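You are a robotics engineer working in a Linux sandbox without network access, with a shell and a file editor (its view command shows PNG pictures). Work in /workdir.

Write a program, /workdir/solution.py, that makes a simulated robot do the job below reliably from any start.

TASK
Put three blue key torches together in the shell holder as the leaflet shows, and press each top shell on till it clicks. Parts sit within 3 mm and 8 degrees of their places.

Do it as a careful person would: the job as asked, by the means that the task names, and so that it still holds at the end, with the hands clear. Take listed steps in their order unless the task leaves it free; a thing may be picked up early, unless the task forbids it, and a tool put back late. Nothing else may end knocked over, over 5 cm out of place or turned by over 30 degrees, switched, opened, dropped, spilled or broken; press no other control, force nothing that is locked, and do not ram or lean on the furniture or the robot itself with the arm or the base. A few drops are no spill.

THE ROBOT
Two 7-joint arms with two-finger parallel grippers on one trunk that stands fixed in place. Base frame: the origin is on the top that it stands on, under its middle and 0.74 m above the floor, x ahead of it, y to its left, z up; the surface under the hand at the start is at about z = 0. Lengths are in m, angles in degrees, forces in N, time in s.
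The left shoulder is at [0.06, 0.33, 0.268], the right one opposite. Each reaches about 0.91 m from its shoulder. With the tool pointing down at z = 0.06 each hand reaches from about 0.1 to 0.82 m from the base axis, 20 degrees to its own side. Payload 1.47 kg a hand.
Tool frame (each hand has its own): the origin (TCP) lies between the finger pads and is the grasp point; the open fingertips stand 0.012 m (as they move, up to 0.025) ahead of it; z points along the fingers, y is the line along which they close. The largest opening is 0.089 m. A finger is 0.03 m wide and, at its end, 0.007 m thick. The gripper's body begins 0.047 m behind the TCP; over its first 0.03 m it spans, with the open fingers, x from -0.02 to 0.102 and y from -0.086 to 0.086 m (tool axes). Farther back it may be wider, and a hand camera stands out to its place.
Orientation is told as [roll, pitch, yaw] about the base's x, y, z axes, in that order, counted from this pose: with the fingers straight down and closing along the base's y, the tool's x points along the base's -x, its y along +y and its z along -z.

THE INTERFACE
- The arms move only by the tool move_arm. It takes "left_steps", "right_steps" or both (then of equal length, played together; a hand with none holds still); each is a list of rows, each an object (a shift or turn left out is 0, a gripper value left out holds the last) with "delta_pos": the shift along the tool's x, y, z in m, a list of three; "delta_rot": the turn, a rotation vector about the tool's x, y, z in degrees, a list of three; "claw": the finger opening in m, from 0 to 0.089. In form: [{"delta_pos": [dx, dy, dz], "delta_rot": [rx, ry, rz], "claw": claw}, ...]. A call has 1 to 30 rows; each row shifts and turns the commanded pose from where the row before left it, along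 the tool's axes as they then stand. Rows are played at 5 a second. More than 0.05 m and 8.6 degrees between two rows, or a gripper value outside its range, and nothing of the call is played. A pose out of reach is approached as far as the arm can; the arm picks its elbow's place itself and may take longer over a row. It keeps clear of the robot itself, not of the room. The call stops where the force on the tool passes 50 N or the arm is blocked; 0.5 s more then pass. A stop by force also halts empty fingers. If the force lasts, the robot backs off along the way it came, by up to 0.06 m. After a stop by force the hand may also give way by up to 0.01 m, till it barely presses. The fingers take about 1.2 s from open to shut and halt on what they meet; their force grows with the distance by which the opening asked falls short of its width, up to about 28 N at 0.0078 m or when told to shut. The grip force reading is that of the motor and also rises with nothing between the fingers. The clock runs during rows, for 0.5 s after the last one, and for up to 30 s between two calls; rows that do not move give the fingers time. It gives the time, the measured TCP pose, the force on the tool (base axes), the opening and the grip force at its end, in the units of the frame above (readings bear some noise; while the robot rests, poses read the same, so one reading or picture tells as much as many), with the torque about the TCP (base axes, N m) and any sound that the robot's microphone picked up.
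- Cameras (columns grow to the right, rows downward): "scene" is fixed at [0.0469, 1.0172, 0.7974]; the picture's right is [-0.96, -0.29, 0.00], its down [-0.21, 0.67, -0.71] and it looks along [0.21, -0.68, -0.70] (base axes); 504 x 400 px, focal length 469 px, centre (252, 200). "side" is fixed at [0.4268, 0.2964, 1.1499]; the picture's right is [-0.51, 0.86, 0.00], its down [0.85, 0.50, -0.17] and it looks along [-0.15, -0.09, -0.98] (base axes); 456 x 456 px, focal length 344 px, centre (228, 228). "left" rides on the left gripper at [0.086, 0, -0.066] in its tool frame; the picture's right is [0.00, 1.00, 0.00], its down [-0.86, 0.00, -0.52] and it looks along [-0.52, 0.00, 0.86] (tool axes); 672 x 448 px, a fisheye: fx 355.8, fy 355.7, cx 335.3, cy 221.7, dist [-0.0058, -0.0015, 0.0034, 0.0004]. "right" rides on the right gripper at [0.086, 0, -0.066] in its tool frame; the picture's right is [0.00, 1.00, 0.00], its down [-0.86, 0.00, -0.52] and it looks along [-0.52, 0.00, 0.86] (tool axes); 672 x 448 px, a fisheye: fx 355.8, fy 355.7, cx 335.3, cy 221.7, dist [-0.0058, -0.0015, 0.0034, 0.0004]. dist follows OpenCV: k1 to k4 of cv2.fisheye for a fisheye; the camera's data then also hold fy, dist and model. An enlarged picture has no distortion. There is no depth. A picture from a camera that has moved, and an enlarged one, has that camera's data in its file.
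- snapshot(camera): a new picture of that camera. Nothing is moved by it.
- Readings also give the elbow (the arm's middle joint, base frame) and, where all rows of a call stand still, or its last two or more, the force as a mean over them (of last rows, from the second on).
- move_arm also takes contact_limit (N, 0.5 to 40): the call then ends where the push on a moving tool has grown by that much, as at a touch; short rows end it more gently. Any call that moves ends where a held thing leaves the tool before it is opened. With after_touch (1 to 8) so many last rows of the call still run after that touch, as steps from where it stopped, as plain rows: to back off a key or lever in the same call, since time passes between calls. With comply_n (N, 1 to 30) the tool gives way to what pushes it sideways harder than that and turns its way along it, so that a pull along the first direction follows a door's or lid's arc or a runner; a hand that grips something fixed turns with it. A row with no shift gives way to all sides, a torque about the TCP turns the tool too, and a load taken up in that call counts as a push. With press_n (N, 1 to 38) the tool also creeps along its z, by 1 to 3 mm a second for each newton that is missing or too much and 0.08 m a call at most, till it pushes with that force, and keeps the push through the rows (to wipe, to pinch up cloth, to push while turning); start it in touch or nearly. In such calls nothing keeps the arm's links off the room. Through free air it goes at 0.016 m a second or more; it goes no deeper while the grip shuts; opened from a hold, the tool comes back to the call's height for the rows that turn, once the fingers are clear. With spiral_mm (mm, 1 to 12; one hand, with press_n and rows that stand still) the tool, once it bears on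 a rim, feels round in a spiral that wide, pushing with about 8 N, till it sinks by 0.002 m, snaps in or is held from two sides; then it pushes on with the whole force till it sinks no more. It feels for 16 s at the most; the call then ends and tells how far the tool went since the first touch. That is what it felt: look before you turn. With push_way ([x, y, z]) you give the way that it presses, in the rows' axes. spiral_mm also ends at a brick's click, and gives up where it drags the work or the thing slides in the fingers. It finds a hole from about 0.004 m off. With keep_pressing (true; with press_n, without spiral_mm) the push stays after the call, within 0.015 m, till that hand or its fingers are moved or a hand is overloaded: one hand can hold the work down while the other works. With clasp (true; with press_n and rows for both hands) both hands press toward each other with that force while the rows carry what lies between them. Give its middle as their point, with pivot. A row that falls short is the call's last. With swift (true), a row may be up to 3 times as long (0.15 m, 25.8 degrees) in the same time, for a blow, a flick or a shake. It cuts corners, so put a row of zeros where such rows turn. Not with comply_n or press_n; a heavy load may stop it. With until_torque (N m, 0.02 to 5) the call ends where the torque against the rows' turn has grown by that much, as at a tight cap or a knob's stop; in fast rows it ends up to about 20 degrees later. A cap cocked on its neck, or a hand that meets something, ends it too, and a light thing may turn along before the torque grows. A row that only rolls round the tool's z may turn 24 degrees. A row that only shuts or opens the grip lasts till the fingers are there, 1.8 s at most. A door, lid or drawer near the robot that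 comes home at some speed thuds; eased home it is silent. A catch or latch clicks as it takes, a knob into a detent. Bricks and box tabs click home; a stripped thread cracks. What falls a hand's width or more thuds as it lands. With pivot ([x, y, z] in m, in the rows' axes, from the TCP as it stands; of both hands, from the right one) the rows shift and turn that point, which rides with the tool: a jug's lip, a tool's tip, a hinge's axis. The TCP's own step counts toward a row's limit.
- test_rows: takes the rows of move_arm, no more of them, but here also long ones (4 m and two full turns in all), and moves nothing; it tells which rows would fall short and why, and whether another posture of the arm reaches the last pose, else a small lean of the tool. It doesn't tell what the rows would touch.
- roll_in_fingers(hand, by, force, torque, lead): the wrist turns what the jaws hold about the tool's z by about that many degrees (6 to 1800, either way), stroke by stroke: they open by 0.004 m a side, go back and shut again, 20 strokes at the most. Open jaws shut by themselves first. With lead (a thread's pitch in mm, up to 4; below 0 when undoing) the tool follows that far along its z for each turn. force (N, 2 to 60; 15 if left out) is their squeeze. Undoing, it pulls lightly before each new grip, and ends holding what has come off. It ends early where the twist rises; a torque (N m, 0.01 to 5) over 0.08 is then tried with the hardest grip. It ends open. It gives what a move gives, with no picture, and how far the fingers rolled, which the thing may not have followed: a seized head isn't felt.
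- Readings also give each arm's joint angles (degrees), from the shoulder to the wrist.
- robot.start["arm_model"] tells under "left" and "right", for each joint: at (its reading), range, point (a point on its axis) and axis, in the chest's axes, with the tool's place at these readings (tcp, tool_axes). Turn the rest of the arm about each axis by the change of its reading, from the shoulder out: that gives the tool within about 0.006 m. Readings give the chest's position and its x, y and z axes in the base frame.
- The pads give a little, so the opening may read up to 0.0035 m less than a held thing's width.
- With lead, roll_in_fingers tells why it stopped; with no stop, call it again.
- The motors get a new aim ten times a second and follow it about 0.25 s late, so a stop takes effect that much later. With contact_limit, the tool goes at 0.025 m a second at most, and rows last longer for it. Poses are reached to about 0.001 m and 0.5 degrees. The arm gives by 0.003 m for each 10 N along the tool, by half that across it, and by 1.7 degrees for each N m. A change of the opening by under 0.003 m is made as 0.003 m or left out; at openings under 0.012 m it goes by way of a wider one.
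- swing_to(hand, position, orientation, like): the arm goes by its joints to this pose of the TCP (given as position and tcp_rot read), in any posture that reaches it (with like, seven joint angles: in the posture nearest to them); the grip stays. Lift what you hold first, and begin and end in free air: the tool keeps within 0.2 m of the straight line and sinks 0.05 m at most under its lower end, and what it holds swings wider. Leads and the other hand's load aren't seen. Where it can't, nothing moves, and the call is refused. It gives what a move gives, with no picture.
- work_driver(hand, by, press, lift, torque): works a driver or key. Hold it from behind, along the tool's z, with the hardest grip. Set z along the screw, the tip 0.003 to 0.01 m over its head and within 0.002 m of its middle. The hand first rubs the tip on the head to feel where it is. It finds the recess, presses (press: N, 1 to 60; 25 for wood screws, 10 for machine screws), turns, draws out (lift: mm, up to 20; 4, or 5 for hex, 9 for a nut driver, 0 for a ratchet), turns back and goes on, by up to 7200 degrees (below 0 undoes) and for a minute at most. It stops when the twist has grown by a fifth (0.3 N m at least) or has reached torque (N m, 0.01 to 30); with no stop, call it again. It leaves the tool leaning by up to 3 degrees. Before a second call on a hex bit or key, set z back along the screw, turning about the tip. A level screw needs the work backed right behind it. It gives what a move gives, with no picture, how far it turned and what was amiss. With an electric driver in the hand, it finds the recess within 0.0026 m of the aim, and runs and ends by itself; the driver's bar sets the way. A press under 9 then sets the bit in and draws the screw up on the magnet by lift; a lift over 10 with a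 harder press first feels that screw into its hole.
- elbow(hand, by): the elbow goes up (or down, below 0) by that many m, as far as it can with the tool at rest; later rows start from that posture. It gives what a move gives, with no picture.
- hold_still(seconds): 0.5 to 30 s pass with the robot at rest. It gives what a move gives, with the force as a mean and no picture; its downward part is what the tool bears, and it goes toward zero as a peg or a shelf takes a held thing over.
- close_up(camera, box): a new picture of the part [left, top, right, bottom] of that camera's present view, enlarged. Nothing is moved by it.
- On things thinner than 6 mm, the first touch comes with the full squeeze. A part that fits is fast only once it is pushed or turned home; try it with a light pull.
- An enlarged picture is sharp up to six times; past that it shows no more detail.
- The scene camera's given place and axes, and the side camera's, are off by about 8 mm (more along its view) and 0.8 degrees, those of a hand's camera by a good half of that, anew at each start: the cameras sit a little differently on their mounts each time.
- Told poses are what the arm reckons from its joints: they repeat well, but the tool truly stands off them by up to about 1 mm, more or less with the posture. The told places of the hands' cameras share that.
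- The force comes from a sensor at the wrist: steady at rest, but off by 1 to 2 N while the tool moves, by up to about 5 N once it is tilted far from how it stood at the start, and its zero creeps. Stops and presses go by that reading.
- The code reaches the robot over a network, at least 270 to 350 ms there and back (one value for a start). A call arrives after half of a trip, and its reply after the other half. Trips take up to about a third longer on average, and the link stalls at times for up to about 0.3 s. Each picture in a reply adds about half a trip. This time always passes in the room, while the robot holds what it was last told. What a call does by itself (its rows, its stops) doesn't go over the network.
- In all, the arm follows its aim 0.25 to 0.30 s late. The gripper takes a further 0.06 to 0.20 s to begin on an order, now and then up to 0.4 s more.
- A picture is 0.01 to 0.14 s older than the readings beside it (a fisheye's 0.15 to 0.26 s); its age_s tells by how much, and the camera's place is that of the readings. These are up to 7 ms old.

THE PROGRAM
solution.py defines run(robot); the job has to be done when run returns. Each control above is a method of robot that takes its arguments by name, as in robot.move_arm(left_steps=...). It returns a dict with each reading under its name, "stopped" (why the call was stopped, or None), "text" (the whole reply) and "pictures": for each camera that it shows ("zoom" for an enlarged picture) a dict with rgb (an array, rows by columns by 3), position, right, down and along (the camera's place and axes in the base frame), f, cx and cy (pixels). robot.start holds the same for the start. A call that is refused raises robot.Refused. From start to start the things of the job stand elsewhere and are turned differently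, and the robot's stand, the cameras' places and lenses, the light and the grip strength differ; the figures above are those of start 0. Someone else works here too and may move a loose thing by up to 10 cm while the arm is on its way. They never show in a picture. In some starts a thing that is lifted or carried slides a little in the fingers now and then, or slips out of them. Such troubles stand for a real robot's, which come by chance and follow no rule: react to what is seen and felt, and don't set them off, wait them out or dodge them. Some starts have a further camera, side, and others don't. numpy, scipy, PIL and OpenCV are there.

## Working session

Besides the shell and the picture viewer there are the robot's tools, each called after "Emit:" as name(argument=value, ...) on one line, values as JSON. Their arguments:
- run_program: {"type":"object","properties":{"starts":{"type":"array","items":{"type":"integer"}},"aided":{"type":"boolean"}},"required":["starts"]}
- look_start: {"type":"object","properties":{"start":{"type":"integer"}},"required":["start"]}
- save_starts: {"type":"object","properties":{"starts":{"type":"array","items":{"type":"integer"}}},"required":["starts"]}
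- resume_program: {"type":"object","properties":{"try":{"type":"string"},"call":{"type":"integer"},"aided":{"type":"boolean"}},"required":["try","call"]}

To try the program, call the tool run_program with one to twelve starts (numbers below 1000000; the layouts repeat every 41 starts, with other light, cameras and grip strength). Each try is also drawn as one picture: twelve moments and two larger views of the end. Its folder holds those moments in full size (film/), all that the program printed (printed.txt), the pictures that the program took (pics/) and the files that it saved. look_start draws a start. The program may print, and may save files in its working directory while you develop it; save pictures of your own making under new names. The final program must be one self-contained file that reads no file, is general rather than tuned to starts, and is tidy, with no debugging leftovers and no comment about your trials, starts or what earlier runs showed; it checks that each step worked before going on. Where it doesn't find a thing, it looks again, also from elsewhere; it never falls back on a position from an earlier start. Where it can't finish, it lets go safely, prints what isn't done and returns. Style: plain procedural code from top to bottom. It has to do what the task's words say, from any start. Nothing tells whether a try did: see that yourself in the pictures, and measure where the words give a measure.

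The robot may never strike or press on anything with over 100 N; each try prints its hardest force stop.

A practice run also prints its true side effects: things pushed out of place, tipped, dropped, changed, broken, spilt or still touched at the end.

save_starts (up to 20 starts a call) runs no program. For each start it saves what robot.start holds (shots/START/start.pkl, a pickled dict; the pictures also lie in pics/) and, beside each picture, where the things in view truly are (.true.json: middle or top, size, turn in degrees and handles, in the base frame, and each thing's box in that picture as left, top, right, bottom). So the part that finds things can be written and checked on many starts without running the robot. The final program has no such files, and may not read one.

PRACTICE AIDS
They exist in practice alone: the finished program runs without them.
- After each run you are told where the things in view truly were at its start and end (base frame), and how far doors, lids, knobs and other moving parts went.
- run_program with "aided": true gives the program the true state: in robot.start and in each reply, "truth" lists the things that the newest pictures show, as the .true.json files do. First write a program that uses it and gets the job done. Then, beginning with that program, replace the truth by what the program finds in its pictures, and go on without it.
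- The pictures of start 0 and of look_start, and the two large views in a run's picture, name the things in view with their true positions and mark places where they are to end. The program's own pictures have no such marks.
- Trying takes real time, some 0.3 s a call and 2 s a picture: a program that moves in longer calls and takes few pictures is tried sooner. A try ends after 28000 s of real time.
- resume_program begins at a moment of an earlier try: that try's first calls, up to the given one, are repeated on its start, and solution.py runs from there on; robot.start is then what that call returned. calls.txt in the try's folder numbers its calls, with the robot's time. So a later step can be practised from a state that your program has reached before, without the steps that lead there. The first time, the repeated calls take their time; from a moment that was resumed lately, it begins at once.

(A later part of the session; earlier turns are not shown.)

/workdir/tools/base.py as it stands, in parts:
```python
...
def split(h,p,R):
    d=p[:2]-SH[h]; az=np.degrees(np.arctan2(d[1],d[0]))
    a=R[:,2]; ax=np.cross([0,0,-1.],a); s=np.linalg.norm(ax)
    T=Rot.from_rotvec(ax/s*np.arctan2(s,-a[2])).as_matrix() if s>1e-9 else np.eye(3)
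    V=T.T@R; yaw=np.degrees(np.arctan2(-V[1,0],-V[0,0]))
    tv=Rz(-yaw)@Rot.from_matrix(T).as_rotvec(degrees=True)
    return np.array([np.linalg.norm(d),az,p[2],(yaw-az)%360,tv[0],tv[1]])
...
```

View /workdir/v/m.png

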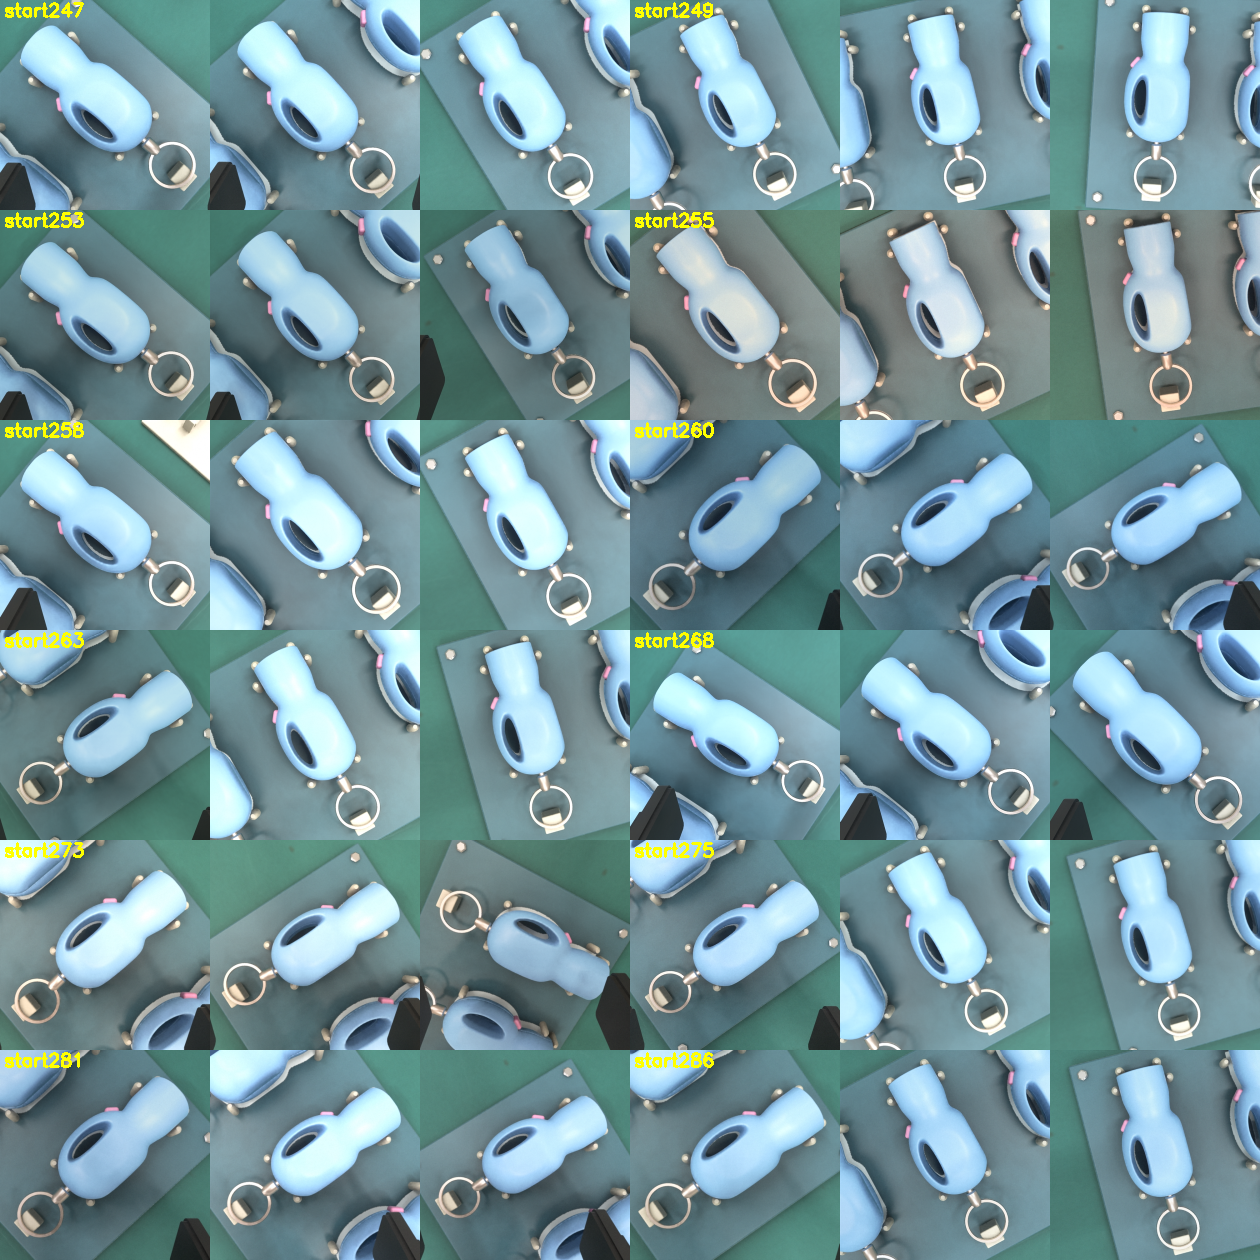

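View /workdir/v/lost0.png

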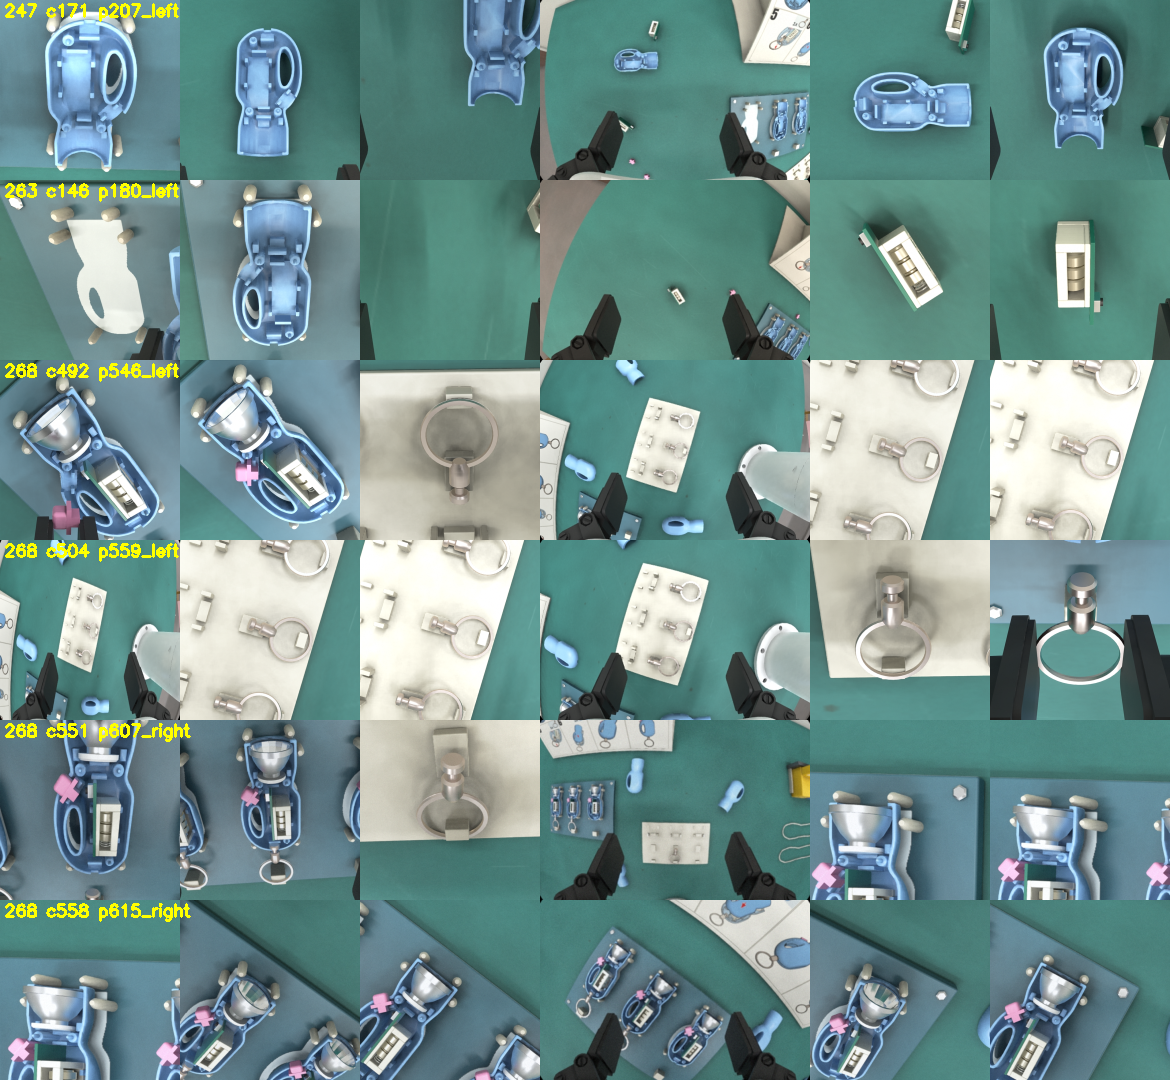

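View /workdir/v/lost1.png

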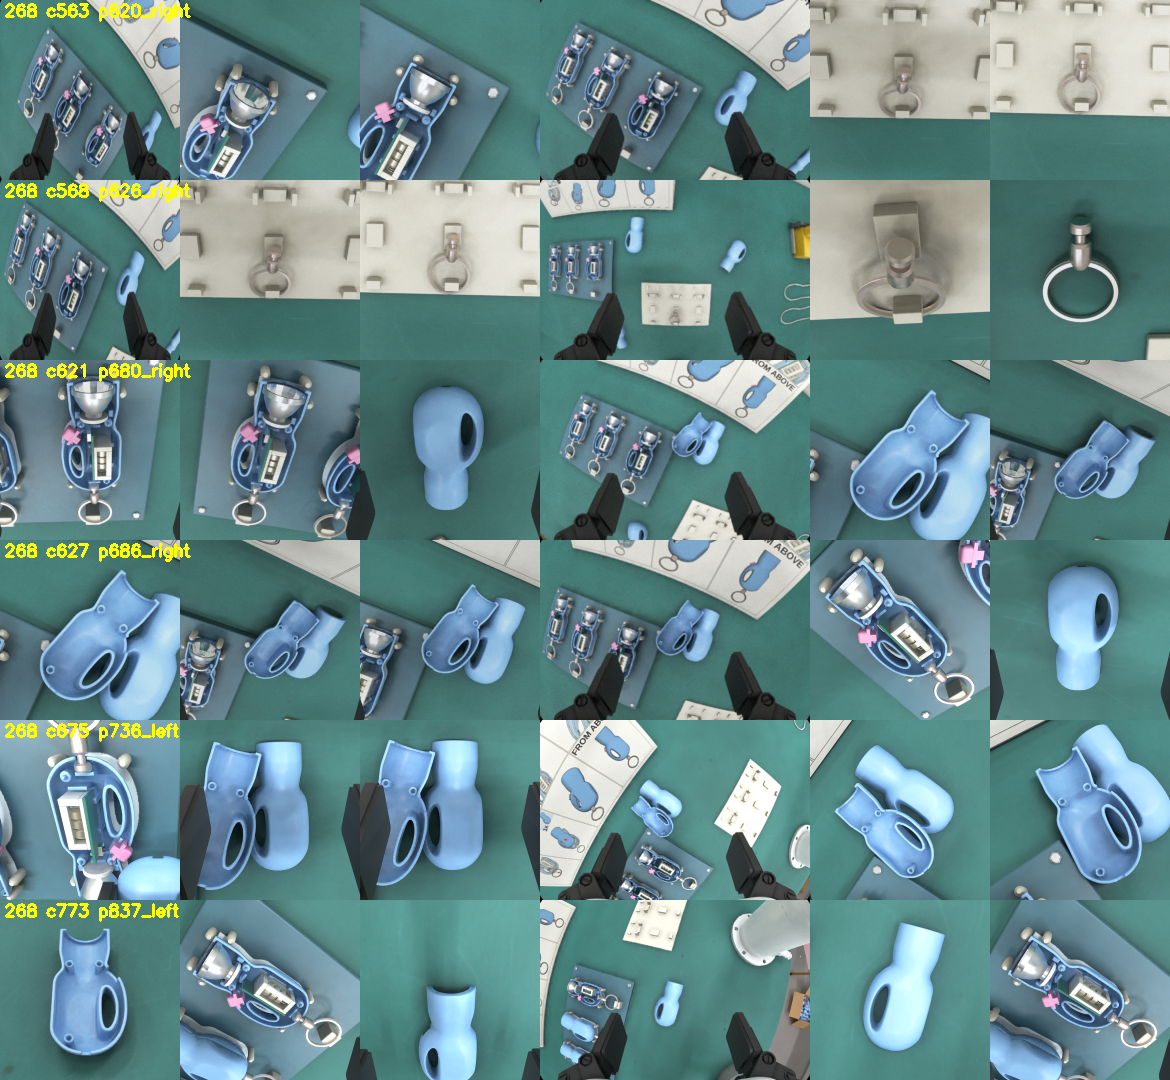

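View /workdir/v/lost2.png

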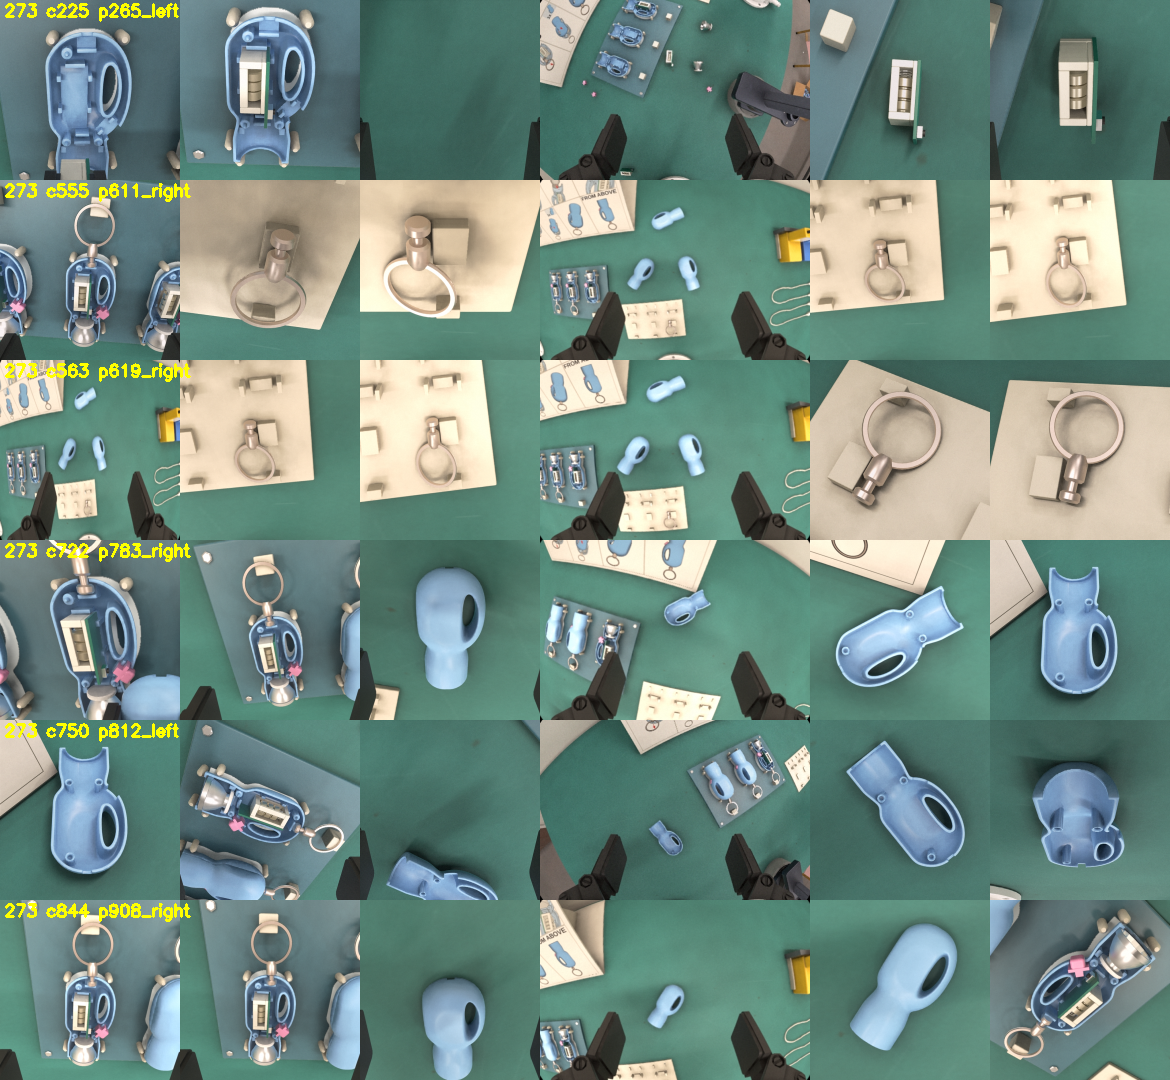

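View /workdir/v/lost3.png

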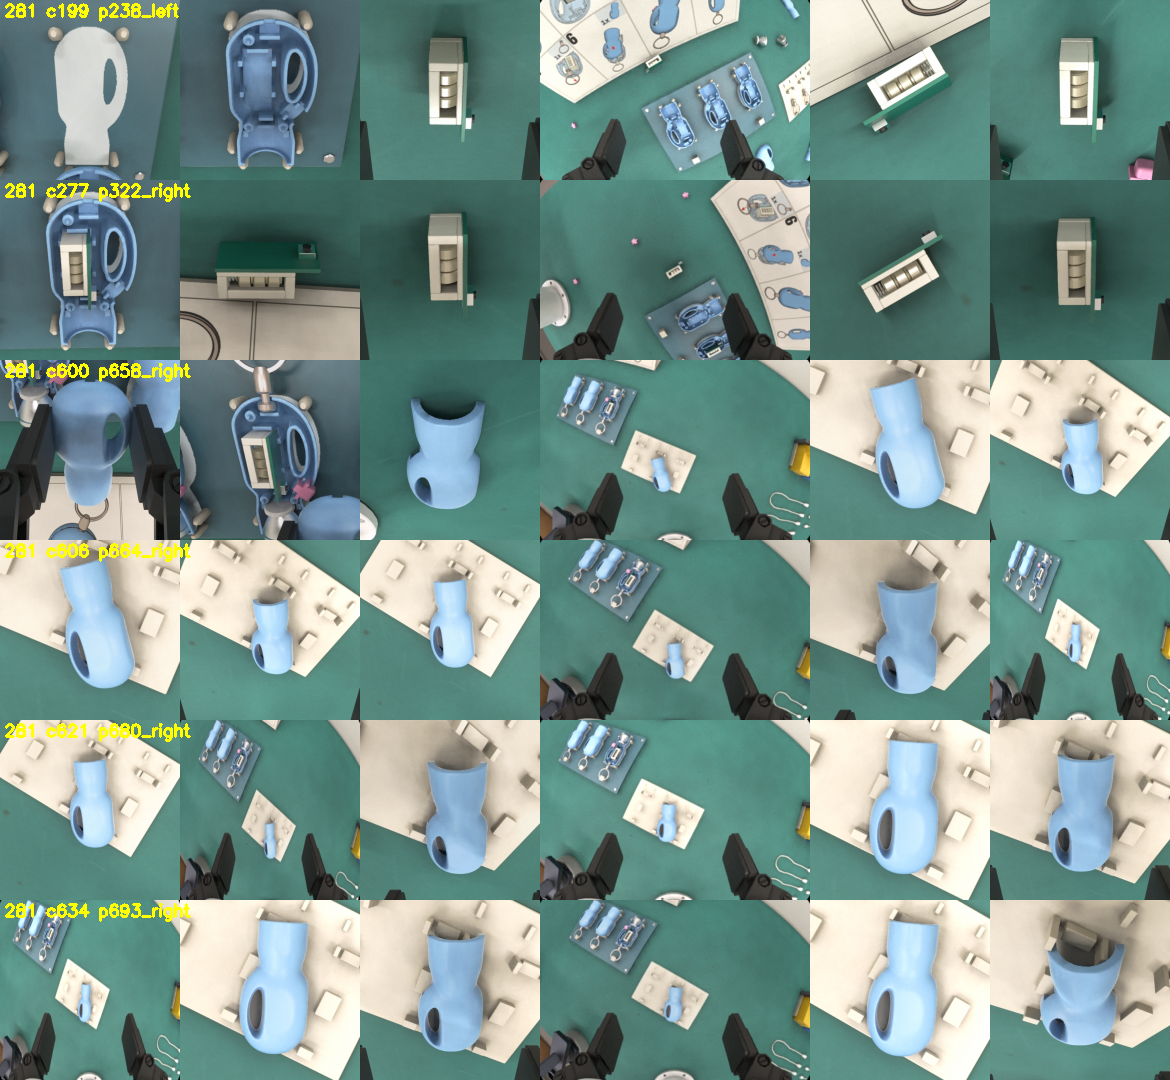

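View /workdir/runs/098_start273/film.png

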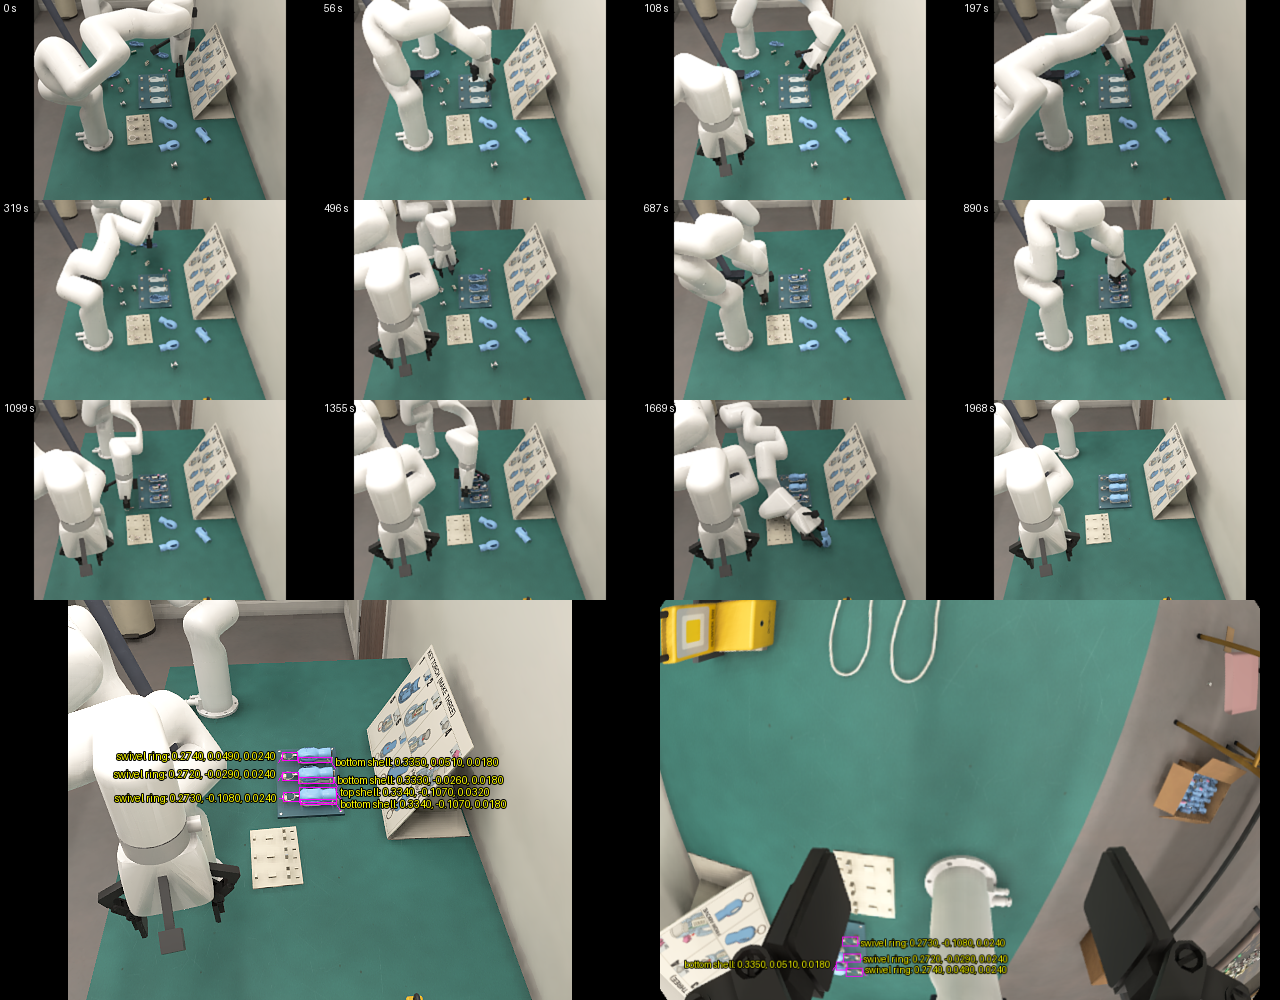

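View /workdir/runs/098_start268/film.png

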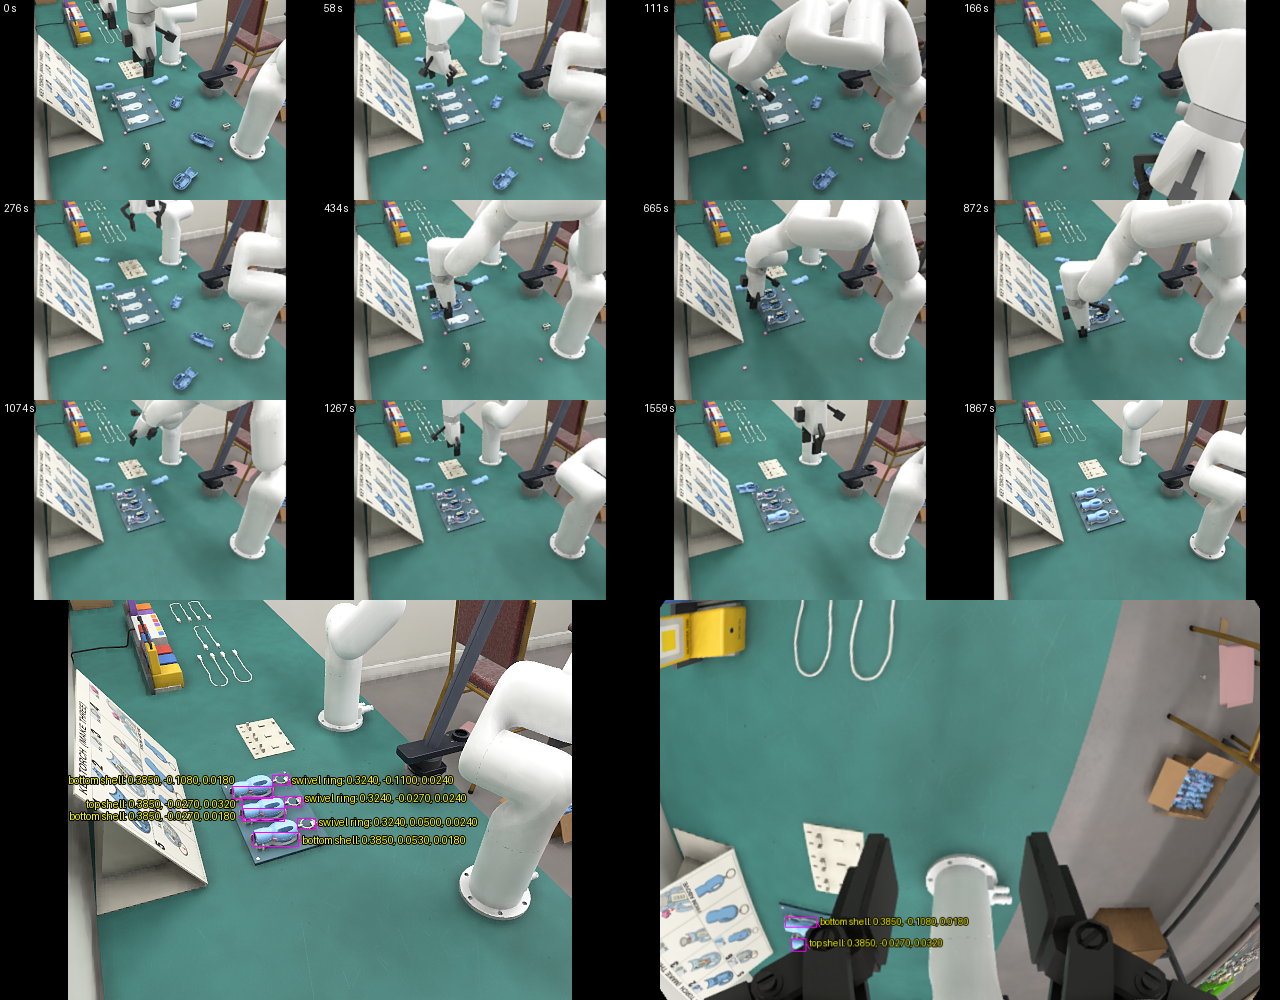

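```bash
cd /workdir && python - <<'EOF'
import cv2, glob, numpy as np
fs = sorted(glob.glob('runs/098_start273/pics/*zoom*.png'), key=lambda f: int(f.split('/')[-1].split('_')[0]))[-4:]
cv2.imwrite('v/e273.png', np.hstack([cv2.resize(cv2.imread(f), (340, 340), interpolation=cv2.INTER_AREA) for f in fs]))
EOF
grep -nE "open\(|import (os|sys|pickle|json)|trace|save_world|truth|RESUME" solution.py; grep -c "print(" solution.py; python -m py_compile solution.py && echo compiles
```

```text
4
compiles
```

View /workdir/v/e273.png

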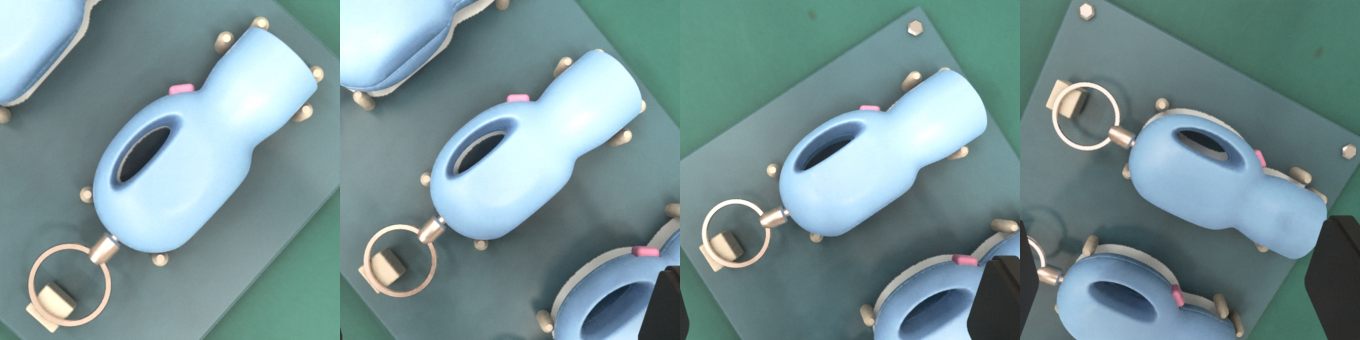

